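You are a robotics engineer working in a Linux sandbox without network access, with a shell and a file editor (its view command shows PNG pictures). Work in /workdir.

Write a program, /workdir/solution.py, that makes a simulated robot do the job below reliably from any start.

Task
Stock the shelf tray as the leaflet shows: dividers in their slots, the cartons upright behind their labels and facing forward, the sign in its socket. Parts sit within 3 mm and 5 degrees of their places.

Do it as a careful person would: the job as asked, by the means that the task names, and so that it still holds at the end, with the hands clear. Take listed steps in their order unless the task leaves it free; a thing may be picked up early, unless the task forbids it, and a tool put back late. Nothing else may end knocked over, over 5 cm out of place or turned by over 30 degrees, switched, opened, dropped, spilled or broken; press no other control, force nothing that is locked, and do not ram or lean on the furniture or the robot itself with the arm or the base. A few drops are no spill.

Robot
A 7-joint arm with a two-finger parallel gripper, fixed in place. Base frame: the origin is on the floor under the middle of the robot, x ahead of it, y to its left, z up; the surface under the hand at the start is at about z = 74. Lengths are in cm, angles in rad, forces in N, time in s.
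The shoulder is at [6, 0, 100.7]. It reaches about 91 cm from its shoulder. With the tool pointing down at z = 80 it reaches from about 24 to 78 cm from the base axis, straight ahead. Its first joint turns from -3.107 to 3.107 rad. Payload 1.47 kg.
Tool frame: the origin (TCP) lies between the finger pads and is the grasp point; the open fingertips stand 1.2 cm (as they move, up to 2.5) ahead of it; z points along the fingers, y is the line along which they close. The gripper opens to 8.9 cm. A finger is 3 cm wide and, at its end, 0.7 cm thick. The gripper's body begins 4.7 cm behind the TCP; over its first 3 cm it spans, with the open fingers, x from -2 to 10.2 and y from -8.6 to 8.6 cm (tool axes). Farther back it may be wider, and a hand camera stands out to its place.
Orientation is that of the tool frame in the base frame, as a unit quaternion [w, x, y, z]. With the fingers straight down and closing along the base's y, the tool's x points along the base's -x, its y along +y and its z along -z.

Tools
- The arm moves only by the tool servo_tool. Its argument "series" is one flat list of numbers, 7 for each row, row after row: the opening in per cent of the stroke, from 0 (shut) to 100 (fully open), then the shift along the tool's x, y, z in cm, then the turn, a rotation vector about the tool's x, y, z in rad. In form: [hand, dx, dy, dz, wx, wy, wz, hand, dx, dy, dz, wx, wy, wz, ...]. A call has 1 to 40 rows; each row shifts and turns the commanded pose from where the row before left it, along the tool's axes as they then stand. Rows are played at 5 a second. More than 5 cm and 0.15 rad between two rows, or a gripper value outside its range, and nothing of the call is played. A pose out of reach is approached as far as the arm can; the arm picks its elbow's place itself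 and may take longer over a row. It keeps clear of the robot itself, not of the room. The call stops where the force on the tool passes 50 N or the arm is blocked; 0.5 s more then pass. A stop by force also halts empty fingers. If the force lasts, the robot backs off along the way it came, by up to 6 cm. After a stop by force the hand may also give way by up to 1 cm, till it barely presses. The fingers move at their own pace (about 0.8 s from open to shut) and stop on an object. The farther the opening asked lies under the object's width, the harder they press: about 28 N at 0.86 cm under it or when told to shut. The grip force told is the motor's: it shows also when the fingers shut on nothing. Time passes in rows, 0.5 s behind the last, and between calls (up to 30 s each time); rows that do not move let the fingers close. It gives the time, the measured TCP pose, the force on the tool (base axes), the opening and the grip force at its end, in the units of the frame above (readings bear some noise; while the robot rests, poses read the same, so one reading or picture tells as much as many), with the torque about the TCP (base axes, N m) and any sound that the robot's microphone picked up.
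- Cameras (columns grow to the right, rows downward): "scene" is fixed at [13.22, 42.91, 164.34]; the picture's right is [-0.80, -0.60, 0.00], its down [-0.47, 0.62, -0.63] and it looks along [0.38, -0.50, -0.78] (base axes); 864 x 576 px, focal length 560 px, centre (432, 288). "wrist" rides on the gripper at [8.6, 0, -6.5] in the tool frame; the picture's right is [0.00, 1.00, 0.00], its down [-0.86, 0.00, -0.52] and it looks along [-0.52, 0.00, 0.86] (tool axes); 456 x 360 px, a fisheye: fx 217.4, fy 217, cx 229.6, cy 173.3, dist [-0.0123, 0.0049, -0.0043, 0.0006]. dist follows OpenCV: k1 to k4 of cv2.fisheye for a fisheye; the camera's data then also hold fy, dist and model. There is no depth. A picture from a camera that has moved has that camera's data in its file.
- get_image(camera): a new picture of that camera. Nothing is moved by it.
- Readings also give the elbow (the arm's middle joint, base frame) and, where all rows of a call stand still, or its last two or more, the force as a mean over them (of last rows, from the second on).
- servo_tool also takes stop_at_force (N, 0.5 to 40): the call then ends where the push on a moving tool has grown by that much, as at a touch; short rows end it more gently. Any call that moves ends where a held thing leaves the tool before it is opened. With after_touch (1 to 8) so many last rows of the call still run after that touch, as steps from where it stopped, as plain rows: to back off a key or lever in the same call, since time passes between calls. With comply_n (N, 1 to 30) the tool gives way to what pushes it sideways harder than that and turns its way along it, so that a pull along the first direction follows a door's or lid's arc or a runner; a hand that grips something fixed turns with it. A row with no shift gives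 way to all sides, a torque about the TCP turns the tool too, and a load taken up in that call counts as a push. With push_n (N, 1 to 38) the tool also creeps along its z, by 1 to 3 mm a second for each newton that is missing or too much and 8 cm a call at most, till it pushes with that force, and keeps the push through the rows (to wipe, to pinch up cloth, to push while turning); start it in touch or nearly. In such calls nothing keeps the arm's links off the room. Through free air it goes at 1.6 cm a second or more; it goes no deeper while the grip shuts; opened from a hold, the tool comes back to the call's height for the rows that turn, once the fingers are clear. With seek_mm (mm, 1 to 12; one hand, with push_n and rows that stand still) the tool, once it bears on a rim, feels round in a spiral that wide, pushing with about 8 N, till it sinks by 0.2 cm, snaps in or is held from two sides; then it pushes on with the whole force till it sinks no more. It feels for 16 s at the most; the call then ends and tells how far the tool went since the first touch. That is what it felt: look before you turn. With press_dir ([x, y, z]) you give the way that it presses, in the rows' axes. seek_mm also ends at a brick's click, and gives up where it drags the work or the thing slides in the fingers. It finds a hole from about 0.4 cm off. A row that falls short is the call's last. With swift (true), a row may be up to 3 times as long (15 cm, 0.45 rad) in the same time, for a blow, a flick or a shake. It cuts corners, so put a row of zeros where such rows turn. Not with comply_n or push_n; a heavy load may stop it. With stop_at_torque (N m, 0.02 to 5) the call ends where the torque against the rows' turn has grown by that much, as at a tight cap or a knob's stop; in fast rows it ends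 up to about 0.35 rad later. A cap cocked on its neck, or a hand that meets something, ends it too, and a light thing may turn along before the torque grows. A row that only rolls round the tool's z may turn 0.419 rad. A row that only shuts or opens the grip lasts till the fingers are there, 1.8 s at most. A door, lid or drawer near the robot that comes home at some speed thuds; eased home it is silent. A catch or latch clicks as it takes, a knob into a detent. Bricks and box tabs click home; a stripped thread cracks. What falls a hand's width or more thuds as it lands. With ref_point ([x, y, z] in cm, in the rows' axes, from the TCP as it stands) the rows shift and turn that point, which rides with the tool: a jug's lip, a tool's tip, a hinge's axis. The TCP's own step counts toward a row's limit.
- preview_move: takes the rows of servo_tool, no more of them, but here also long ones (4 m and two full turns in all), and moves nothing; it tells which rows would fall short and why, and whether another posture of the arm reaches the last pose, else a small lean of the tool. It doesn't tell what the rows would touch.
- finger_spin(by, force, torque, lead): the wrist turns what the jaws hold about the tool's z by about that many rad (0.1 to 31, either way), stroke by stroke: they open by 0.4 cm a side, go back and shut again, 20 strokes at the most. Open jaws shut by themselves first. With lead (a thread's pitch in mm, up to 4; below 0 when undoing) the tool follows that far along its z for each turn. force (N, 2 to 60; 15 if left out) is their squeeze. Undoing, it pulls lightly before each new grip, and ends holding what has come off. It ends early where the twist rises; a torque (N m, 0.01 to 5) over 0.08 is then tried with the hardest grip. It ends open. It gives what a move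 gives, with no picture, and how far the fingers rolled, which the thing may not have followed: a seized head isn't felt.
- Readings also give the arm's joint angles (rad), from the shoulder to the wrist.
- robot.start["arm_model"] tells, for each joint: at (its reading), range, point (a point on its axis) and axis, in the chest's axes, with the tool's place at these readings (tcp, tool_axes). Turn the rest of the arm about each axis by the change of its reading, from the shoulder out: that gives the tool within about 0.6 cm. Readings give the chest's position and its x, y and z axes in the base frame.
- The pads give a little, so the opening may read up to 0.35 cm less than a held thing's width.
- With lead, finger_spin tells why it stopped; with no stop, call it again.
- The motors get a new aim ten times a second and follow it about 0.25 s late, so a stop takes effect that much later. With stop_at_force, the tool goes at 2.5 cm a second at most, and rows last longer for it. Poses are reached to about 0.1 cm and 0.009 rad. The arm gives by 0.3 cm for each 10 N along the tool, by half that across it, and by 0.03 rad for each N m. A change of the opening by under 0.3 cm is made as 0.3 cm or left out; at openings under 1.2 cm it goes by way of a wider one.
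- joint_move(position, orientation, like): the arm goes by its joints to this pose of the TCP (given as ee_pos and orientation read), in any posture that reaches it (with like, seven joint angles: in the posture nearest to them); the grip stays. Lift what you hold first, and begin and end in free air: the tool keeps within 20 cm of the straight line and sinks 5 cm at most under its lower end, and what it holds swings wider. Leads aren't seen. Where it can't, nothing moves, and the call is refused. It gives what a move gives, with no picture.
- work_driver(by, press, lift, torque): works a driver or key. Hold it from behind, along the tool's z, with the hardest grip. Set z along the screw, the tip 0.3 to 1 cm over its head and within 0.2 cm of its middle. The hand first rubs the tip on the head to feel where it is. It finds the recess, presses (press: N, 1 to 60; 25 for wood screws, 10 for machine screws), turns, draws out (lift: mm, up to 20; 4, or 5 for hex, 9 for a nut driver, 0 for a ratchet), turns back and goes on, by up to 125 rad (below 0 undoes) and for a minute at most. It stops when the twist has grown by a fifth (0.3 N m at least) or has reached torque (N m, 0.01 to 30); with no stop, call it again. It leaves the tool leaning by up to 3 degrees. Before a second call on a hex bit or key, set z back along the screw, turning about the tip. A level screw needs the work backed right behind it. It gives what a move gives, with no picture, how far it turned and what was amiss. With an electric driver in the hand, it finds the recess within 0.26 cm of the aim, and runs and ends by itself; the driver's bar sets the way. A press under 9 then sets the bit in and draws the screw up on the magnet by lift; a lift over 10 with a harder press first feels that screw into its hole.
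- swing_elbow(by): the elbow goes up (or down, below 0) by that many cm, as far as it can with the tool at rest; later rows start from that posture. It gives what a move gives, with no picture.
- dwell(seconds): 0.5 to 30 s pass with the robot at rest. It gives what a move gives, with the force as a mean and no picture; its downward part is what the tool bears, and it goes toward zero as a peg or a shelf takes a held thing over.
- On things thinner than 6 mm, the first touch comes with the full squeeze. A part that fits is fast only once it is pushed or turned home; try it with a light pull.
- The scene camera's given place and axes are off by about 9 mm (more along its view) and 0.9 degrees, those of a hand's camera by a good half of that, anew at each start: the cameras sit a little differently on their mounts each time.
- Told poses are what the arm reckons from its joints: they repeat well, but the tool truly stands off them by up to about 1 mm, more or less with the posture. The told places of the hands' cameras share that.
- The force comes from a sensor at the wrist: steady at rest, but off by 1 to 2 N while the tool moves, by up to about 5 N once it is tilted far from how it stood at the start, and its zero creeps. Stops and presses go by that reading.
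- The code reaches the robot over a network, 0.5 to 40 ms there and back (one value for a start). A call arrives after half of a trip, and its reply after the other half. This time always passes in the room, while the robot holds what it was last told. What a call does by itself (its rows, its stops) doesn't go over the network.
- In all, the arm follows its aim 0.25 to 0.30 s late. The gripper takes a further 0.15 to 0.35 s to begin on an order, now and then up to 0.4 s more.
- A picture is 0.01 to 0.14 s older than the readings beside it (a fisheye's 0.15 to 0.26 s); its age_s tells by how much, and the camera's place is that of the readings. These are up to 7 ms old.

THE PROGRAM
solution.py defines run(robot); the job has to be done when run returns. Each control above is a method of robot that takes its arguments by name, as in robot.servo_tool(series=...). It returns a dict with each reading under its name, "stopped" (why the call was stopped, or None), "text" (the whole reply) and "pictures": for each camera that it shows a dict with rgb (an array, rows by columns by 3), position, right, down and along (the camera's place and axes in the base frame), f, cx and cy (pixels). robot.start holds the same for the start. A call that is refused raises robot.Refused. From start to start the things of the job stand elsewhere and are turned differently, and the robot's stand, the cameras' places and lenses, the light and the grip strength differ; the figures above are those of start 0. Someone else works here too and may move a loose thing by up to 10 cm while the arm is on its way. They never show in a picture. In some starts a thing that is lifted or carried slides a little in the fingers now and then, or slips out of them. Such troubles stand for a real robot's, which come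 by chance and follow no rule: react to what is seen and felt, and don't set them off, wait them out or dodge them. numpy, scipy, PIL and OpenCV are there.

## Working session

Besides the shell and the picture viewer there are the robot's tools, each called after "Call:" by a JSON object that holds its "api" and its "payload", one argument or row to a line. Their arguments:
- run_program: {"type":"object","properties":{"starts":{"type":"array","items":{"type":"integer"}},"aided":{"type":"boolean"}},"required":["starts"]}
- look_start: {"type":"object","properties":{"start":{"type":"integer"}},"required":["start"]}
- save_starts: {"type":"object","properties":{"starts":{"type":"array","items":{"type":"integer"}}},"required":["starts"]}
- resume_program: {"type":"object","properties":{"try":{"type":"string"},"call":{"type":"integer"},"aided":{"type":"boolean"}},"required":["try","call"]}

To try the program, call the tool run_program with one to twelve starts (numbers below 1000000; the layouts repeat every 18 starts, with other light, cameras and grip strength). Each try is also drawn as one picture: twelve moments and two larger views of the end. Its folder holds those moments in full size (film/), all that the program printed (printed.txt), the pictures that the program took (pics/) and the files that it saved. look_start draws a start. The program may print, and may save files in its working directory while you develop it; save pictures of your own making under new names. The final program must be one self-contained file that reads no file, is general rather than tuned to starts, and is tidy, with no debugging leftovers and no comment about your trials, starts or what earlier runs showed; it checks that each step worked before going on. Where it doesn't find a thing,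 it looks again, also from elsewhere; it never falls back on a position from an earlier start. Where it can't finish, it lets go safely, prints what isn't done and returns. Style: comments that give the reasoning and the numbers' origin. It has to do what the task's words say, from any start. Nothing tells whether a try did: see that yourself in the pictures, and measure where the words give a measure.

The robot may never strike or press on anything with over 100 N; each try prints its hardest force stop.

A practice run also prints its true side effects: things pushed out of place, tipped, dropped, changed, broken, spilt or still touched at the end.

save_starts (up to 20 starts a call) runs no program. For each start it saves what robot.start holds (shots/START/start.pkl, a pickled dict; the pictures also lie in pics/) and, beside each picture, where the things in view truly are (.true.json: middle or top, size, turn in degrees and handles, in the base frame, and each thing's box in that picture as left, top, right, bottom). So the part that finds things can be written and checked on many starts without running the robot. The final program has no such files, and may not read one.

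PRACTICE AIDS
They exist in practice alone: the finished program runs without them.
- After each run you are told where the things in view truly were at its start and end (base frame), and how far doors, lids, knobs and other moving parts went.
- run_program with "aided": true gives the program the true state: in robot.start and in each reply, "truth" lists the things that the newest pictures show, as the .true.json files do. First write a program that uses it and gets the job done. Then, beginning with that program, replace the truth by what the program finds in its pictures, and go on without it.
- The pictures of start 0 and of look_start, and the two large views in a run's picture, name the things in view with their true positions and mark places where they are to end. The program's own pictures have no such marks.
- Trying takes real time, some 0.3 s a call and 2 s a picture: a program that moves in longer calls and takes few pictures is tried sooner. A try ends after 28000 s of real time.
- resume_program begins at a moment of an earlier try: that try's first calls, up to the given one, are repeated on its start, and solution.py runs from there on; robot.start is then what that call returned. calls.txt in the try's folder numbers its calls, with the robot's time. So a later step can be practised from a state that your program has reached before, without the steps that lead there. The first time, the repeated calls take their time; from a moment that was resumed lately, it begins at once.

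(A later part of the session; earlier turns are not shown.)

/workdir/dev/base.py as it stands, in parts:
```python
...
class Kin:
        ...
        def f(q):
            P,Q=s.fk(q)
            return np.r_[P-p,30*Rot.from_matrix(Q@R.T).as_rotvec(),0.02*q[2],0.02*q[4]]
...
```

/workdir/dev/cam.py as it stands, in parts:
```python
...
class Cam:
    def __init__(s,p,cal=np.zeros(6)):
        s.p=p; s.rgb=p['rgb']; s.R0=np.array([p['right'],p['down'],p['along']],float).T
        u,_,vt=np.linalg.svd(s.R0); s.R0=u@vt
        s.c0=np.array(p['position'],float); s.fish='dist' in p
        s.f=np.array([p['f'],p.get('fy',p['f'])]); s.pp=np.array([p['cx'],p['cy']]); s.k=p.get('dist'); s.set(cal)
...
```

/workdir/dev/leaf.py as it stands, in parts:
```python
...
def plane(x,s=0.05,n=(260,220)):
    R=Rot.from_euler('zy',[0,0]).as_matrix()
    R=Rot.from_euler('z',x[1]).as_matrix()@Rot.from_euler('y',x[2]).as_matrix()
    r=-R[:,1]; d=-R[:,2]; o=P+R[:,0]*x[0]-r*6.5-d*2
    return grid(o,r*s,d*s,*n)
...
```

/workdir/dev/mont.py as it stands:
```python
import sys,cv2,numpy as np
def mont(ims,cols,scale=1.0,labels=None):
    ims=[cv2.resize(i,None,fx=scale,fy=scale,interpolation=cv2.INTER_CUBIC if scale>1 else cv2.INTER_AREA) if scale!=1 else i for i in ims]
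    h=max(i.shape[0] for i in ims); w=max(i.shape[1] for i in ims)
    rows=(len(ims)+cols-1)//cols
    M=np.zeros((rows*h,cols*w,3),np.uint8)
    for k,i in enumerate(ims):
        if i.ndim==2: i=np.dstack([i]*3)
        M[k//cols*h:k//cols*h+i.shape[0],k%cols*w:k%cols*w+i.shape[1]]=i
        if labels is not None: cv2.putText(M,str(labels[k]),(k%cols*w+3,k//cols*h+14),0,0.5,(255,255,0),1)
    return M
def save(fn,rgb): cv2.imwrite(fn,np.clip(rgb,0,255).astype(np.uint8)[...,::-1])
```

View /workdir/pics/a.png

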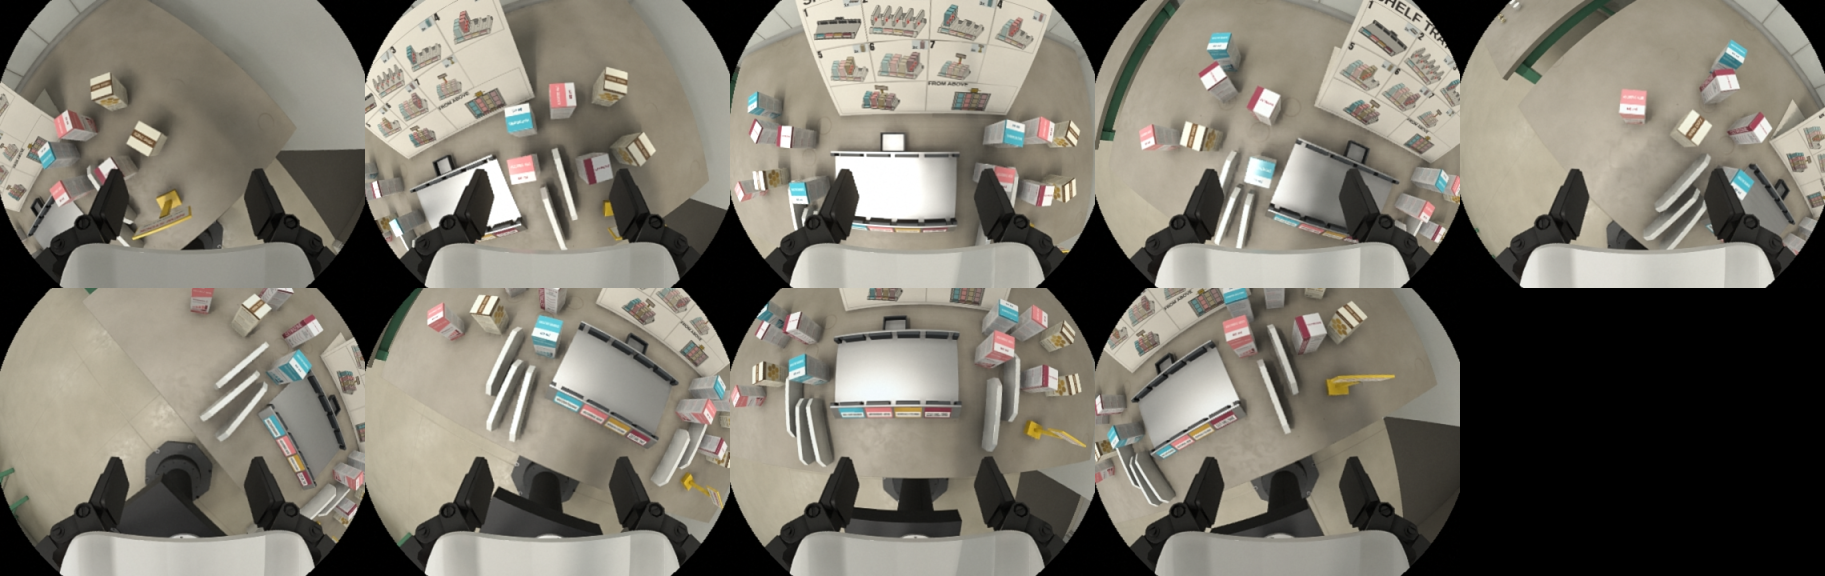

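```bash
cd /workdir; mkdir -p src; cat > src/a_geometry.py <<'E'
"""Stock the shelf tray: dividers, then the four rows of cartons, then the sign.

All seeing is done with the hand camera. Every thing is modelled as a few boxes
with known edges and paint. Paint templates find the things, edge fits give
their poses, and the same boxes are used to keep the hand clear of them.
Lengths are in cm, angles in rad, forces in N; poses are 4x4 matrices.
"""
import itertools

import cv2
import numpy as np
from scipy.ndimage import gaussian_filter1d, maximum_filter
from scipy.optimize import least_squares
from scipy.spatial import ConvexHull
from scipy.spatial.transform import Rotation

TABLE = 74.0  # height of the work surface, from the robot's description
DEG = np.pi / 180
inv = np.linalg.inv


# ---------------------------------------------------------------- geometry

def pose(x=0.0, y=0.0, z=0.0, yaw=0.0, pitch=0.0, roll=0.0):
    T = np.eye(4)
    T[:3, :3] = Rotation.from_euler("ZYX", [yaw, pitch, roll]).as_matrix()
    T[:3, 3] = x, y, z
    return T


def screw(step):
    """The pose for a shift (first three numbers) and a rotation vector."""
    T = np.eye(4)
    T[:3, :3] = cv2.Rodrigues(np.array(step[3:], float))[0]
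    T[:3, 3] = step[:3]
    return T


def unscrew(T):
    return np.r_[T[:3, 3], Rotation.from_matrix(T[:3, :3]).as_rotvec()]


def apply(T, points):
    return np.asarray(points, float) @ T[:3, :3].T + T[:3, 3]


def raised(T, height):
    return pose(z=height) @ T


def heading(T):
    return np.arctan2(T[1, 0], T[0, 0])


def wrap(angle):
    return (angle + np.pi) % (2 * np.pi) - np.pi


def apart(A, B):
    """Distance and angle between two poses."""
    step = unscrew(inv(A) @ B)
    return np.linalg.norm(step[:3]), np.linalg.norm(step[3:])


def box(x0, x1, y0, y1, z0, z1):
    """A set of one box. Its five rows: middle, three axes, half sizes."""
    lo, hi = np.array([x0, y0, z0], float), np.array([x1, y1, z1], float)
    return np.vstack([(lo + hi) / 2, np.eye(3), abs(hi - lo) / 2])[None]


def join(*box_sets):
    return np.concatenate([np.zeros((0, 5, 3)), *box_sets])


def carry_boxes(T, boxes):
    out = boxes.copy()
    out[:, :4] = boxes[:, :4] @ T[:3, :3].T
    out[:, 0] += T[:3, 3]
    return out


def corners(boxes):
    signs = np.array(list(itertools.product((-1, 1), repeat=3)))
    return boxes[:, None, 0] + (signs * boxes[:, None, 4]) @ boxes[:, 1:4]


def gap(A, B, enough=3.0):
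    """Least gap between two sets of boxes (below 0: overlap), up to `enough`.

    By separating axes, which never overrates a gap.
    """
    reach_a, reach_b = (np.einsum("nij,ni->nj", abs(S[:, 1:4]), S[:, 4]) for S in (A, B))
    loose = abs(A[:, None, 0] - B[None, :, 0]) - reach_a[:, None] - reach_b[None]
    i, j = np.nonzero(loose.max(2) < enough)
    if len(i) == 0:
        return enough
    a, b = A[i], B[j]
    cross = np.cross(a[:, 1:4, None], b[:, None, 1:4]).reshape(-1, 9, 3)
    cross /= np.maximum(np.linalg.norm(cross, axis=2, keepdims=True), 1e-6)
    axes = np.concatenate([a[:, 1:4], b[:, 1:4], cross], 1)
    gaps = abs(axes @ (a[:, 0] - b[:, 0])[..., None])
    for s in (a, b):
        gaps -= abs(axes @ s[:, 1:4].transpose(0, 2, 1)) @ s[:, 4, :, None]
    gaps[np.linalg.norm(axes, axis=2) < 0.5] = -np.inf
    return min(enough, gaps.max(1).min())


def screened(points, eye, boxes, grow):
    """Which points do the boxes, grown by so much, hide from the eye?"""
    if len(boxes) == 0 or len(points) == 0:
        return np.zeros(len(points), bool)
    axes, half = boxes[:, 1:4].transpose(0, 2, 1), boxes[:, None, 4] + grow
    start = (points[None] - boxes[:, None, 0]) @ axes
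    way = (eye - points)[None] @ axes + 1e-9
    t0, t1 = (-half - start) / way, (half - start) / way
    enter, leave = np.minimum(t0, t1).max(2), np.maximum(t0, t1).min(2)
    return (np.maximum(enter, 0) < np.minimum(leave, 1)).any(0)


E
cat > src/b_models.py <<'E'
# ------------------------------------------------------------------ models
# Sizes were measured by fitting edges in close pictures. In a thing's own frame
# z is up from its underside, x points to its back and y to the customer's left.

# Paints as RGB ratios to the table's colour, which takes out light and colour cast.
BARE, WHITE, CREAM = (1.0, 1.0, 1.0), (1.55, 1.62, 1.78), (1.6, 1.66, 1.68)
TEAL, PINK, MAROON = (0.65, 1.35, 1.62), (1.6, 1.1, 1.25), (1.0, 0.5, 0.68)
BROWN, YELLOW, DARK = (0.9, 0.78, 0.68), (1.4, 1.25, 0.45), (0.4, 0.45, 0.52)


def outline(*points):
    return [(points[i - 1], points[i]) for i in range(len(points))]


def box_edges(boxes):
    return [(c[i], c[j]) for c in corners(boxes)
            for i in range(8) for j in range(i) if i ^ j in (1, 2, 4)]


class Rest:
    """One way to lie on the table, with the paint that then faces up.

    `T` is the thing's pose over its spot on the table. `paint` lists rectangles
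    (x0, x1, y0, y1, colour) in the level plane at `height`, later ones on top.
    """

    def __init__(self, T, height, paint, turn=2 * np.pi):
        self.T, self.height, self.paint, self.turn = T, height, paint, turn
        spans = np.array([p[:4] for p in paint])
        self.radius = np.hypot(abs(spans[:, :2]).max(), abs(spans[:, 2:]).max()) + 1

    def template(self, x, y):
        """Colour and weight at these points. A rim of table counts half."""
        colour = np.ones(x.shape + (3,), np.float32)
        weight = np.zeros(x.shape, np.float32)
        for grow, share in ((0.8, 0.5), (0.0, 1.0)):
            for x0, x1, y0, y1, paint in self.paint:
                inside = (x > x0 - grow) & (x < x1 + grow) & (y > y0 - grow) & (y < y1 + grow)
                weight[inside] = share
                if not grow:
                    colour[inside] = paint
        return colour, weight


class Kind:
    """The model of one kind of thing; `rests[0]` is its upright stand."""

    def __init__(self, name, count, boxes, edges, rests):
        self.name, self.count, self.boxes, self.rests = name, count, boxes, rests
        self.size = np.ptp(corners(boxes).reshape(-1, 3), axis=0)
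        points, ways, lines = [], [], []
        for line, (a, b) in enumerate(np.array(edges, float)):
            length = np.linalg.norm(b - a)
            n = int(np.clip(length / 0.4, 4, 24))
            margin = min(0.15, length / 4)  # corners are rounded off by blur
            along = margin + (np.arange(n) + 0.5) / n * (length - 2 * margin)
            points += [a + (b - a) * s / length for s in along]
            ways += [(b - a) / length] * n
            lines += [line] * n
        self.points, self.ways, self.lines = np.array(points), np.array(ways), np.array(lines)


def carton_kind(name, width, height, colour, card, field):
    """`field`: the coloured part of the lid, in half widths."""
    w = width / 2
    boxes = box(-w, w, -w, w, 0, height)
    x0, x1, y0, y1 = w * np.array(field)
    lid = outline((x0, y0, height), (x0, y1, height), (x1, y1, height), (x1, y0, height))
    borders = [(a, b) for a, b in lid if abs(np.add(a, b)[:2]).max() < 1.9 * w]
    upright = Rest(pose(), height, [(-w, w, -w, w, card), (x0, x1, y0, y1, colour)])
    return Kind(name, 3, boxes, box_edges(boxes) + borders, [upright])


def divider_kind():
    """A plate of 16.4 x 1.2 x 6 with 2 cm cut off both upper corners."""
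    cut = box(-1.414, 1.414, -0.6, 0.6, -1.414, 1.414)
    boxes = join(box(-8.2, 8.2, -0.6, 0.6, 0, 4), box(-6.2, 6.2, -0.6, 0.6, 0, 6),
                 *(carry_boxes(pose(x, 0, 4, pitch=np.pi / 4), cut) for x in (-6.2, 6.2)))
    shape = [(-8.2, 0), (8.2, 0), (8.2, 4), (6.2, 6), (-6.2, 6), (-8.2, 4)]
    edges = [((x, -0.6, z), (x, 0.6, z)) for x, z in shape]
    for y in (-0.6, 0.6):
        edges += outline(*((x, y, z) for x, z in shape))
    upright = Rest(pose(), 6, [(-7.2, 7.2, -0.6, 0.6, WHITE)], np.pi)
    return Kind("divider", 5, boxes, edges, [upright])


def sign_kind():
    """Foot, post and plate; it is printed alike on both sides."""
    boxes = join(box(-1.8, 1.8, -2.4, 2.4, 0, 2), box(-0.4, 0.4, -0.8, 0.8, 2, 12.1),
                 box(-0.2, 0.2, -5, 5, 12.1, 16.5))
    upright = Rest(pose(), 16.5, [(-0.25, 0.25, -5, 5, YELLOW)], np.pi)
    return Kind("sign", 1, boxes, box_edges(boxes), [upright])


FLOOR = 0.6                            # top of the tray's floor
SLOTS = (12.8, 6.4, 0.0, -6.4, -12.8)  # y of the five slots, each 1.28 wide
ROWS = (9.6, 3.2, -3.2, -9.6)          # y of the rows between them
SOCKET = 10.85                         # x of the socket's middle; it is 3.68 x 4.86


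def tray_kind():
    boxes, edges, paint = [box(-8.3, 8.3, -14.6, 14.6, 0, FLOOR)], [], []
    cuts = [14.6, *(y + side for y in SLOTS for side in (0.64, -0.64)), -14.6]
    for s in (-1, 1):  # front and back wall, with the dark blocks that form the slots
        boxes.append(box(s * 8.32, s * 8.67, -14.6, 14.6, 0, 3.16))
        for y1, y0 in zip(cuts[::2], cuts[1::2]):
            boxes.append(box(s * 7.5, s * 8.32, y0, y1, FLOOR, 3.0))
            paint.append((s * 7.9 - 0.5, s * 7.9 + 0.5, y0, y1, DARK))
            edges += outline((s * 7.5, y0, FLOOR), (s * 7.5, y1, FLOOR),
                             (s * 7.5, y1, 3.0), (s * 7.5, y0, 3.0))
            edges += [((s * 8.32, y, FLOOR), (s * 8.32, y, 3.0)) for y in (y0, y1)]
            edges.append(((s * 8.32, y0 + 0.2, 3.16), (s * 8.32, y1 - 0.2, 3.16)))
    ramp = pose(-10.95, 0, 1.09, pitch=-42 * DEG)  # carries the labels, 3.09 high
    boxes.append(carry_boxes(ramp, box(-0.3, 3.09, -14.6, 14.6, -0.7, 0)))
    for y, colour in zip(ROWS, (TEAL, PINK, YELLOW, MAROON)):
        label = [(0, y - 2.91, 0), (0, y + 2.91, 0), (3.09, y + 2.91, 0), (3.09, y - 2.91, 0)]
        edges += outline(*apply(ramp, label))
        edges.append(apply(ramp, [(1.45, y - 2.6, 0), (1.45, y + 2.6, 0)]))
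        paint += [(-9.9, -8.7, y - 2.9, y + 2.9, colour), (-10.8, -9.9, y - 2.7, y + 2.7, WHITE)]
    x0, x1, y = SOCKET - 1.84, SOCKET + 1.84, 2.43
    boxes += [box(x0 - 0.3, x0, -y, y, 0, 2.2), box(x1, x1 + 0.3, -y, y, 0, 2.2),
              box(x0 - 0.3, x1 + 0.3, y, y + 0.3, 0, 2.2), box(x0 - 0.3, x1 + 0.3, -y, -y - 0.3, 0, 2.2)]
    for rim, z in ((0, FLOOR), (0.3, 2.38)):
        edges += outline((x0 - rim, -y - rim, z), (x1 + rim, -y - rim, z),
                         (x1 + rim, y + rim, z), (x0 - rim, y + rim, z))[:3 if rim else 4]
    return Kind("tray", 1, join(*boxes), edges, [Rest(pose(), 2.8, paint)])


def leaflet_kind():
    """A board of 42 x 30 that leans back by 30 degrees; only an obstacle."""
    lean = pose(pitch=30 * DEG)
    boxes = join(carry_boxes(lean, box(0, 0.5, -21, 21, 0, 30)), box(0.5, 15, -21, 21, 0, 0.5))
    edges = outline(*apply(lean, [(0, -21, 0), (0, 21, 0), (0, 21, 30), (0, -21, 30)]))
    foot = Rest(pose(), 0, [(-2, 0, -21, 21, BARE), (0, 2, -21, 21, CREAM)])
    return Kind("leaflet", 1, boxes, edges, [foot])


TRAY, LEAFLET, DIVIDER, SIGN = tray_kind(), leaflet_kind(), divider_kind(), sign_kind()
CARTONS = (  # in the order of the labels and of the leaflet's steps
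    carton_kind("multivitamin carton", 4.5, 11.0, TEAL, WHITE, (-0.23, 1, -1, 1)),
    carton_kind("ascorbic acid carton", 4.4, 11.4, PINK, WHITE, (-0.23, 1, -1, 1)),
    carton_kind("cough syrup carton", 4.7, 10.7, BROWN, CREAM, (-0.31, 0.31, -1, 1)),
    carton_kind("allergy syrup carton", 4.6, 10.7, MAROON, WHITE, (-1, 1, 0.39, 1)))
COUGH = CARTONS[2]
PARTS = (DIVIDER, *CARTONS, SIGN)


def fingertip(opening):
    """How far the tips stand ahead of the TCP: they swing on 5.5 cm links."""
    return np.sqrt(5.5 ** 2 - (opening / 2 - 0.9) ** 2) - 3.0


def hand_boxes(opening, camera=True):
    """Fingers, linkage, body, wrist and camera in the tool frame."""
    tip, half = fingertip(opening), opening / 2
    steps = ((0, 1.8, 0.7), (1.8, 3.9, 1.2), (3.9, 5.0, 1.8), (5.0, 5.8, 2.5),
             (5.8, 6.8, 3.3), (6.8, 12, 4.3))  # (from, to) behind the tip, thickness
    boxes = [box(-1.5, 1.5, s * half, s * (half + thick), tip - far, tip - near)
             for near, far, thick in steps for s in (-1, 1)]
    boxes += [box(-2, 2, -5, 5, -7.7, -4.7), box(-3.5, 3.5, -5, 5, -11, -7.7),
              box(-7, 5, -5, 5, -30, -11)]
    if camera:
        boxes += [box(6.3, 10.2, -2, 2, -9.5, -4.7), box(2, 9, -1, 1, -14, -8)]
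    return join(*boxes)


class Thing:
    def __init__(self, kind, T, rest=None):
        self.kind, self.T, self.rest = kind, T, rest or kind.rests[0]
        self.placed = False

    @property
    def boxes(self):
        return carry_boxes(self.T, self.kind.boxes)

    @property
    def spot(self):
        """The level frame on the table over which it rests."""
        return self.T @ inv(self.rest.T)

    @property
    def xy(self):
        return self.spot[:2, 3]


def boxes_of(things, but=None):
    return join(*(t.boxes for t in things if t is not but))


E
cat > src/c_vision.py <<'E'
# ------------------------------------------------------------------ vision

def sample(image, uv, how=cv2.INTER_LINEAR):
    flat = uv.reshape(-1, 2).astype(np.float32)
    rows = -(-len(flat) // 1024)  # cv2.remap takes no very long rows
    grid = np.resize(flat, (max(rows, 1), 1024, 2))
    values = cv2.remap(image, grid[..., 0], grid[..., 1], how)
    return values.reshape(-1, *image.shape[2:])[:len(flat)].reshape(uv.shape[:-1] + image.shape[2:])


def level_grid(x0, x1, y0, y1, z, step):
    x, y = np.meshgrid(np.arange(x0, x1, step), np.arange(y0, y1, step), indexing="ij")
    return np.dstack([x, y, np.full_like(x, z)])


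def shades(ratio):
    """Brightness, red-green and yellow-blue; hue counts double, as glare spares it."""
    mix = np.array([[1 / 3, 2, 0], [1 / 3, -2, 1.5], [1 / 3, 0, -1.5]], np.float32)
    return ratio @ mix


class View:
    """A picture of the hand's fisheye camera, with the pose it was taken from."""

    def __init__(self, picture, tool, opening, mount):
        self.picture, self.tool = picture, tool
        self.told = np.eye(4)
        axes = np.array([picture[k] for k in ("right", "down", "along")]).T
        self.told[:3, :3] = Rotation.from_matrix(axes).as_matrix()
        self.told[:3, 3] = picture["position"]
        self.remount(mount)
        self.hand = carry_boxes(tool, hand_boxes(opening, camera=False)[:-1])
        rgb = picture["rgb"].astype(np.float32)
        rows, columns = np.indices(rgb.shape[:2])
        # The image circle ends near 1.07 focal lengths; the rim is dark and soft.
        usable = np.hypot(columns - picture["cx"], rows - picture["cy"]) < 1.02 * picture["f"]
        self.usable = np.pad(usable[5:-5, 5:-5], 5).astype(np.float32)
        # The table fills most of the work area, so the median there is its colour.
        spots = level_grid(28, 80, -60, 60, TABLE, 1.5).reshape(-1, 3)
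        seen = sample(rgb, self.project(spots[self.sees(spots)]))
        self.ratio = rgb / np.median(seen if len(seen) > 50 else rgb[usable], axis=0)
        self.shades = shades(self.ratio)

    def remount(self, mount):
        """`mount`: how the camera truly sits, as a screw from its told pose."""
        camera = self.told @ screw(mount)
        self.eye, self.axes = camera[:3, 3], camera[:3, :3]

    def project(self, points):
        p, local = self.picture, (points - self.eye) @ self.axes
        off = np.hypot(local[..., 0], local[..., 1]) + 1e-9
        angle = np.arctan2(off, local[..., 2])
        bent = angle * np.polyval([*p["dist"][::-1], 1], np.minimum(angle, 1.3) ** 2)
        return local[..., :2] * (bent / off)[..., None] * (p["f"], p["fy"]) + (p["cx"], p["cy"])

    def sees(self, points, others=join()):
        ok = sample(self.usable, self.project(points)) > 0.99
        ok[ok] = ~screened(points[ok], self.eye, join(self.hand, others), 0.15)
        return ok

    def edges_of(self, kind, T, others):
        """The model's edge points in sight: indices, pixels, directions across."""
        points = apply(T, kind.points)
        index = np.flatnonzero(self.sees(points, others))
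        index = index[~screened(points[index], self.eye, carry_boxes(T, kind.boxes), -0.02)]
        uv = self.project(points[index])
        way = self.project(points[index] + 0.01 * kind.ways[index] @ T[:3, :3].T) - uv
        way /= np.linalg.norm(way, axis=1, keepdims=True) + 1e-12
        return index, uv, way[:, ::-1] * (-1, 1)

    def contrast(self, uv, across, reach):
        """Colour change per pixel on lines across edges, in quarter pixel steps."""
        steps = np.arange(-reach - 2, reach + 2.1, 0.25)
        along = across[:, ::-1] * (1, -1)
        lines = uv[:, None] + across[:, None] * steps[:, None]
        colour = sum(sample(self.ratio, lines + k * along[:, None], cv2.INTER_CUBIC)
                     for k in (-1.5, -0.5, 0.5, 1.5))
        return steps, np.linalg.norm(gaussian_filter1d(colour, 2.5, axis=1, order=1), axis=2)

    def snap(self, uv, across, reach):
        """How far across each point a clear edge lies; nan where there is none."""
        steps, change = self.contrast(uv, across, reach)
        left, middle, right = change[:, :-2], change[:, 1:-1], change[:, 2:]
        steps = steps[1:-1]
        # Grain changes the colour by some 0.02 per pixel.
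        peaks = middle * ((middle >= left) & (middle > right) & (middle > 0.04) & (abs(steps) <= reach))
        best = (peaks * np.exp(-(steps / reach) ** 2)).argmax(1)
        a, b, c, peak = (v[np.arange(len(uv)), best] for v in (left, middle, right, peaks))
        shift = steps[best] + 0.125 * (a - c) / np.minimum(a - 2 * b + c, -1e-9)
        return np.where(peak > 0, shift, np.nan)


def gather_edges(view, kind, T, others, reach):
    """Pairs of model points and the picture's edges next to them."""
    index, uv, across = view.edges_of(kind, T, others)
    shift = view.snap(uv, across, reach) if len(index) else np.zeros(0)
    ok = ~np.isnan(shift)
    return kind.points[index[ok]], (uv + across * shift[:, None])[ok], across[ok], len(index)


def fit_edges(kind, place, free, views, others, reaches=(4, 2.5, 1.5)):
    """Fit the pose `place(x)`, x being `free` small numbers, to the pictures.

    Gives the pose and the share of the model's edges that the pictures bear out.
    """
    x = np.zeros(free)
    for reach in reaches:
        found = [gather_edges(v, kind, place(x), others, reach) for v in views]

        def misfit(x, before=x):
            T = place(x)
            off = [((v.project(apply(T, p)) - uv) * across).sum(1)
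                   for v, (p, uv, across, _) in zip(views, found)]
            return np.concatenate([*off, x - before])  # the last keeps unseen ways still

        result = least_squares(misfit, x, loss="cauchy", f_scale=reach / 3, max_nfev=8)
        x = result.x
    borne_out = (abs(result.fun[:-free]) < 0.8).sum()
    return place(x), borne_out / max(sum(f[3] for f in found), 20)


def on_table(thing):
    """Poses near the thing's own that keep it resting: shift and turn (by 10 cm of arc)."""
    spot, rest = thing.spot, thing.rest.T
    return lambda x: spot @ screw([x[0], x[1], 0, 0, 0, x[2] / 10]) @ rest


def best_start(kind, place, starts, views, others, blur):
    """Of many trial poses, the one whose edges best meet those in the pictures."""
    poses = np.array([place(x) for x in starts])
    score = np.zeros(len(poses))
    for view in views:
        index, _, across = view.edges_of(kind, place(0 * starts[0]), others)
        smooth = cv2.GaussianBlur(view.ratio, (0, 0), 1.0)
        gx, gy = (cv2.Sobel(smooth, -1, *d, scale=1 / 8) for d in ((1, 0), (0, 1)))
        tensor = np.dstack([(gx * gx).sum(2), (2 * gx * gy).sum(2), (gy * gy).sum(2)])
        tensor /= tensor[..., :1] + tensor[..., 2:] + 0.04 ** 2  # faint and strong edges alike
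        tensor = cv2.GaussianBlur(tensor, (0, 0), blur)
        points = kind.points[index] @ poses[:, :3, :3].transpose(0, 2, 1) + poses[:, None, :3, 3]
        x, y = across.T
        # Change across the edge counts for it, change along it against.
        facing = np.c_[x * x - y * y, 2 * x * y, y * y - x * x]
        score += (sample(tensor, view.project(points)) * facing).sum((1, 2))
    best = starts[score.argmax()]
    return lambda x: place(best + x)


def likeness(thing, view, others):
    """How well the paint on top matches (1 at best), or None if it can't be seen."""
    rest, r = thing.rest, thing.rest.radius
    grid = level_grid(-r, r, -r, r, rest.height, max(0.2, r / 40)).reshape(-1, 3)
    colour, weight = rest.template(grid[:, 0], grid[:, 1])
    points, wanted, weight = apply(thing.spot, grid[weight > 0]), shades(colour[weight > 0]), weight[weight > 0]
    way = view.eye - points.mean(0)
    if way[2] < 0.55 * np.linalg.norm(way) or np.linalg.norm(way) > 55:
        return None
    ok = view.sees(points, others)
    if weight[ok].sum() < 0.7 * weight.sum():
        return None
    seen, wanted, weight = sample(view.shades, view.project(points[ok])), wanted[ok], weight[ok]
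    weight = weight / weight.sum()
    for values in (seen, wanted):
        values[:, 0] -= weight @ values[:, 0]
    return similarity(weight @ (seen * wanted).sum(1), weight @ (seen ** 2).sum(1),
                      weight @ (wanted ** 2).sum(1))


def similarity(product, seen, wanted):
    """A correlation that also marks down a pattern much fainter than the wanted one."""
    return product / np.sqrt((np.maximum(seen, 0) + 0.1 * wanted) * wanted / 1.1)


def mean_likeness(thing, views, others):
    scores = [s for s in (likeness(thing, v, others) for v in views) if s is not None]
    return np.mean(scores) if scores else None


def candidates(kind, rest, views, count):
    """Likely poses: the paint is sought in the views' mean picture of its plane.

    What lies in that plane comes out sharp there, all else is smeared.
    """
    step = 0.3 if rest.radius < 10 else 0.5
    grid = level_grid(15, 100, -75, 75, TABLE + rest.height, step)
    points = grid.reshape(-1, 3)
    total, weights = np.zeros((len(points), 3)), np.zeros(len(points))
    for view in views:
        way = view.eye - points
        steep = way[:, 2] / np.linalg.norm(way, axis=1)
        ok = steep > 0.55
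        ok[ok] = view.sees(points[ok])
        total[ok] += sample(view.shades, view.project(points[ok])) * steep[ok, None] ** 4
        weights[ok] += steep[ok] ** 4
    seen = (total / (weights[:, None] + 1e-9)).reshape(grid.shape).astype(np.float32)
    unseen = (weights == 0).reshape(grid.shape[:2]).astype(np.float32)
    energy = (seen ** 2).sum(2)
    n = int(rest.radius / step) + 1
    x, y = np.meshgrid(*[np.arange(-n, n + 1) * step] * 2, indexing="ij")
    best, best_yaw = np.zeros(energy.shape), np.zeros(energy.shape)
    for yaw in np.arange(-rest.turn / 2, rest.turn / 2, 2 * step / rest.radius):
        c, s = np.cos(yaw), np.sin(yaw)
        colour, weight = rest.template(c * x + s * y, c * y - s * x)
        weight /= weight.sum()
        wanted = shades(colour)
        wanted[..., 0] -= (weight * wanted[..., 0]).sum()
        product = sum(cv2.filter2D(seen[..., k], -1, weight * wanted[..., k]) for k in range(3))
        spread = cv2.filter2D(energy, -1, weight) - cv2.filter2D(seen[..., 0], -1, weight) ** 2
        score = similarity(product, spread, (weight * (wanted ** 2).sum(2)).sum())
        best_yaw[score > best] = yaw
        best = np.maximum(best, score)
    best[cv2.dilate(unseen, np.ones((9, 9))) > 0] = 0
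    i, j = np.nonzero((best == maximum_filter(best, int(3 / step))) & (best > 0.4))
    order = np.argsort(-best[i, j])[:count]
    return [Thing(kind, pose(*grid[a, b, :2], TABLE, best_yaw[a, b]) @ rest.T, rest)
            for a, b in zip(i[order], j[order])]


def near_views(thing, views, count=4):
    """The nearest views that have the thing in sight."""
    middle = thing.boxes[:, 0].mean(0)
    views = [v for v in views if v.sees(apply(thing.T, thing.kind.points)).mean() > 0.4]
    return sorted(views, key=lambda v: np.linalg.norm(v.eye - middle))[:count]


def settle(thing, views, others, wide=False):
    """Refit a resting thing; gives the share of its edges that are borne out."""
    views = near_views(thing, views)
    if not views:
        return 0.0
    place = on_table(thing)
    if wide:  # the paint leaves a long thing's place along itself open by some 2 cm
        spans = [np.arange(-2.1, 2.2, 0.3) if size > 8 else (-0.3, 0, 0.3) for size in thing.kind.size[:2]]
        starts = np.array(list(itertools.product(*spans, (-0.6, -0.3, 0, 0.3, 0.6))))
        place = best_start(thing.kind, place, starts, views, others, 1.5)
    thing.T, share = fit_edges(thing.kind, place, 3, views, others)
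    return share


def calibrate(tray, views, others, mount):
    """Fit the camera's seat on the hand together with the tray's pose.

    The tray stands still while the hand turns, which shows the seat's error;
    the known table height fixes the part of it along the tool.
    """
    place, x = on_table(tray), np.r_[0, 0, 0, mount]
    doubt = np.array([9, 9, 9, 0.5, 0.5, 0.5, 0.01, 0.01, 0.01])  # told errors: 5 mm, 0.5 degrees
    for reach in (10, 7, 5, 3, 2, 1.5):
        found = [gather_edges(v, TRAY, place(x), others, reach) for v in views]

        def misfit(x):
            T, off = place(x), []
            for view, (p, uv, across, _) in zip(views, found):
                view.remount(x[3:])
                off.append(((view.project(apply(T, p)) - uv) * across).sum(1))
            return np.concatenate([*off, x / doubt])

        x = least_squares(misfit, x, loss="cauchy", f_scale=reach / 3, x_scale=doubt.clip(0, 0.5), max_nfev=12).x
        off = misfit(x)[:-9]
    tray.T = place(x)
    return x[3:], (abs(off) < 0.8).sum() / max(sum(f[3] for f in found), 20)


E
cat > dev/lib.py <<'E'
import sys,pickle,glob,time,json
sys.path.insert(0,'/workdir/dev')
from mont import *
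exec(''.join(open(f).read() for f in sorted(glob.glob('/workdir/src/[a-y]_*.py'))))
np.set_printoptions(precision=2,suppress=True,linewidth=170)
def toolT(ee):
    T=np.eye(4); q=ee[1]; T[:3,:3]=Rotation.from_quat([*q[1:],q[0]]).as_matrix(); T[:3,3]=ee[0]; return T
def oldviews(run):
    L=[p for p in pickle.load(open(f'/workdir/runs/{run}/log.pkl','rb')) if p['cam']=='wrist']
    T={}
    for p in L:
        for t in p.get('truth') or []: T[tuple(t['centre'])]=t
    return [View(p,toolT(p['ee']),p['grip'],np.zeros(6)) for p in L],list(T.values())
def draw(v,things,k=2,hand=False):
    im=cv2.resize(v.picture['rgb'],None,fx=k,fy=k,interpolation=cv2.INTER_CUBIC)
    for t in things:
        _,uv,_=v.edges_of(t.kind,t.T,boxes_of(things,t))
        for u,w in ((uv+.5)*k-.5).round().astype(int): cv2.circle(im,(int(u),int(w)),1,(255,0,0),-1)
    if hand:
        for a,b in box_edges(v.hand):
            uv=((v.project(np.linspace(a,b,12))+.5)*k-.5).round().astype(np.int32); cv2.polylines(im,[uv],False,(0,255,0),1)
    return im
E
cat > dev/t1.py <<'E'
from lib import *
ims=[]
for run in ['006_start0','006_start1','006_start2','006_start3']:
    V,T=oldviews(run); t0=time.time()
    c=candidates(TRAY,TRAY.rests[0],V,3); print(run,[(t.xy,round(heading(t.T)/DEG,1),mean_likeness(t,V,join())) for t in c],time.time()-t0)
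    tray=c[0]; m,s=calibrate(tray,near_views(tray,V,7),join(),np.zeros(6)); print(m[:3],m[3:]/DEG,s,tray.xy,heading(tray.T)/DEG,time.time()-t0)
    for v in V: v.remount(m)
    things=[tray]
    for kind in (LEAFLET,)+PARTS:
        t0=time.time(); c=candidates(kind,kind.rests[0],V,kind.count+3); t1=time.time()-t0; o=[]
        for t in c:
            s=settle(t,V,join(),True); l=mean_likeness(t,V,join()) or 0
            e=[(*(t.xy-q['centre'][:2]),wrap(heading(t.T)-(q['yaw']+90)*DEG)/DEG) for q in T if kind.name in q['name'] and np.linalg.norm(t.xy-q['centre'][:2])<3]
            o.append(f'{l:.2f}/{s:.2f}'+('[%.1f %.1f %.0f]'%e[0] if e else ''))
            if l>.6 and s>.4: things.append(t)
        print('  ',kind.name[:6],f'{t1:.1f} {time.time()-t0:.1f}',*o)
    ims+=[draw(V[3],things,hand=True)]
save('pics/a.png',mont(ims,2))
E
python3 dev/t1.py
```

```text
006_start0 [(array([55.5, -9.5]), np.float64(-0.6), np.float32(0.5380828))] 2.156151533126831
[ 0.56 -0.4  -0.18] [-0.09 -0.3   0.05] 0.925434362934363 [ 56.06 -10.03] -0.09235899303284384 2.7948575019836426
   leafle 2.3 2.8 -0.27/0.32 0.52/0.66 -0.21/0.32 0.40/0.48
   divide 2.6 3.5 0.81/0.81[0.0 0.0 -0] 0.82/0.93[0.1 0.0 -0] 0.83/0.92[0.2 -0.0 0] 0.84/0.88[0.1 0.0 -1] 0.75/0.94[0.1 0.0 0] 0.23/0.37 0.38/0.34 0.24/0.38
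   multiv 2.6 3.2 0.94/0.88[0.1 0.0 -0] 0.94/0.88[-0.0 -0.0 -0] 0.92/0.87[0.1 0.0 0] 0.86/0.39[-1.6 -0.4 -180] 0.84/0.45[0.4 -1.7 179] 0.44/0.11
   ascorb 2.7 3.4 0.92/0.85[0.0 0.0 -0] 0.91/0.91[0.1 -0.0 -0] 0.81/0.91[0.1 0.0 -0] 0.50/0.50 0.53/0.46 0.59/0.34
   cough  2.8 3.5 0.87/0.75[-0.0 0.0 -0] 0.84/0.79[0.0 0.0 180] 0.79/0.89[0.1 -0.1 -0] 0.32/0.21 0.35/0.19 0.20/0.28
   allerg 2.7 3.4 0.91/0.85 0.90/0.81[0.0 0.0 2] 0.92/0.81[0.1 -0.0 0] 0.60/0.37 0.62/0.40 0.51/0.59
   sign 1.9 2.3 0.85/0.87 0.25/0.25 0.32/0.20
006_start1 [(array([51.5, 10. ]), np.float64(-0.6), np.float32(0.40615278))] 1.998518943786621
[ 0.01  0.59 -1.02] [0.01 0.15 0.13] 0.9277663934426229 [50.91 10.01] -0.06047306056392769 2.7168467044830322
   leafle 2.3 2.6 0.40/0.21 0.20/0.40 0.57/0.39 0.57/0.42
   divide 2.6 3.4 0.92/0.93[-0.1 -0.0 -0] 0.87/0.92[-0.1 -0.0 -0] 0.83/0.86[-0.0 -0.0 1] 0.87/0.87[-0.0 0.0 -0] 0.84/0.94[-0.1 0.0 0] 0.28/0.37 0.20/0.44 0.58/0.34
   multiv 2.5 2.9 0.93/0.76[-0.0 0.0 0] 0.91/0.88[-0.2 -0.0 1] 0.94/0.89[-0.1 -0.0 -0] 0.38/0.24 0.52/0.21 0.49/0.22
   ascorb 2.5 3.1 0.90/0.93[-0.1 -0.0 0] 0.74/0.86[-0.1 0.0 0] 0.74/0.85[-0.1 -0.0 -0] 0.55/0.40 0.56/0.69 0.57/0.54
   cough  2.7 3.4 0.83/0.87[-0.2 -0.0 -180] 0.83/0.90[-0.2 0.0 -180] 0.71/0.92[-0.1 0.1 1] 0.51/0.23 0.52/0.23 0.52/0.19
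   allerg 2.6 3.2 0.93/0.95[-0.2 -0.0 -0] 0.92/0.80 0.92/0.83[-0.1 0.1 -0] 0.60/0.46 0.59/0.43 0.51/0.48
   sign 1.8 2.3 0.86/0.78 0.38/0.28 0.27/0.14 0.20/0.29
006_start2 [(array([56. ,  4.5]), np.float64(-0.6), np.float32(0.505113))] 1.817816972732544
[-0.13  0.26 -0.84] [-0.05 -0.34  0.04] 0.9372207853280038 [55.91  5.01] 0.014119538134800621 2.319366931915283
   leafle 1.9 2.3 0.37/0.44 0.00/0.34 0.10/0.24 0.53/0.21
   divide 2.3 3.1 0.85/0.84[-0.1 0.0 0] 0.82/0.90[-0.1 0.0 0] 0.82/0.93[-0.1 0.1 0] 0.86/0.90[-0.1 0.0 -0] 0.81/0.96[-0.0 0.0 -0] 0.14/0.36 0.25/0.36 0.26/0.39
   multiv 2.1 2.6 0.94/0.87[-0.1 0.0 0] 0.92/0.78[-0.2 0.0 -0] 0.90/0.91[-0.1 0.0 -1] 0.87/0.44[-1.9 0.3 -179] 0.53/0.15 0.52/0.12
   ascorb 2.2 2.7 0.91/0.93[-0.1 -0.0 -0] 0.91/0.94[-0.1 0.0 1] 0.87/0.82[-0.1 0.0 0] 0.55/0.56 0.66/0.34 0.59/0.53
   cough  2.2 2.7 0.85/0.92[-0.0 0.1 -179] 0.79/0.88[-0.1 0.1 0] 0.86/0.89[-0.0 0.1 180] 0.21/0.30 0.19/0.40 0.13/0.37
   allerg 2.1 2.6 0.93/0.86 0.92/0.92[-0.1 0.0 0] 0.91/0.78[-0.1 0.1 1] 0.63/0.49 0.59/0.21 0.53/0.59
   sign 1.5 1.6 0.83/0.84
006_start3 [(array([51.5, 10.5]), np.float64(-0.6), np.float32(0.53136766))] 1.7463724613189697
[ 0.25  0.79 -0.03] [0.48 0.4  0.11] 0.8990384615384616 [51.01  9.84] 0.018598161313698982 2.3024742603302
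   leafle 1.9 2.3 0.11/0.20 0.35/0.23 0.40/0.57 0.21/0.24
   divide 2.3 3.0 0.85/0.79[0.1 -0.1 0] 0.87/0.85[0.1 -0.2 -0] 0.82/0.88[0.1 -0.2 -0] 0.82/0.77[-0.0 -0.2 -0] 0.91/0.96[0.0 -0.1 0] 0.34/0.32 0.37/0.34 0.36/0.47
   multiv 2.1 2.5 0.94/0.69[0.0 -0.1 1] 0.95/0.82[-0.1 -0.1 -0] 0.93/0.86[-0.0 -0.2 0] 0.85/0.33[-1.7 -0.4 -174] 0.49/0.19 0.46/0.17
   ascorb 2.1 2.6 0.92/0.87[0.0 -0.1 0] 0.77/0.87[-0.0 -0.2 -0] 0.82/0.77[-0.0 -0.1 1] 0.78/0.43[-0.0 -1.8 -179] 0.63/0.32[-1.7 0.1 -179] 0.57/0.48
   cough  2.2 2.7 0.83/0.87[0.0 -0.1 0] 0.76/0.85[0.1 -0.1 0] 0.71/0.79[-0.1 -0.1 180] 0.21/0.38 0.20/0.18 0.08/0.20
   allerg 2.1 2.6 0.91/0.81 0.92/0.84[0.0 -0.1 -0] 0.90/0.85[0.1 -0.1 0] 0.54/0.57 0.57/0.47 0.60/0.36
   sign 1.5 1.7 0.82/0.82 0.28/0.13
```

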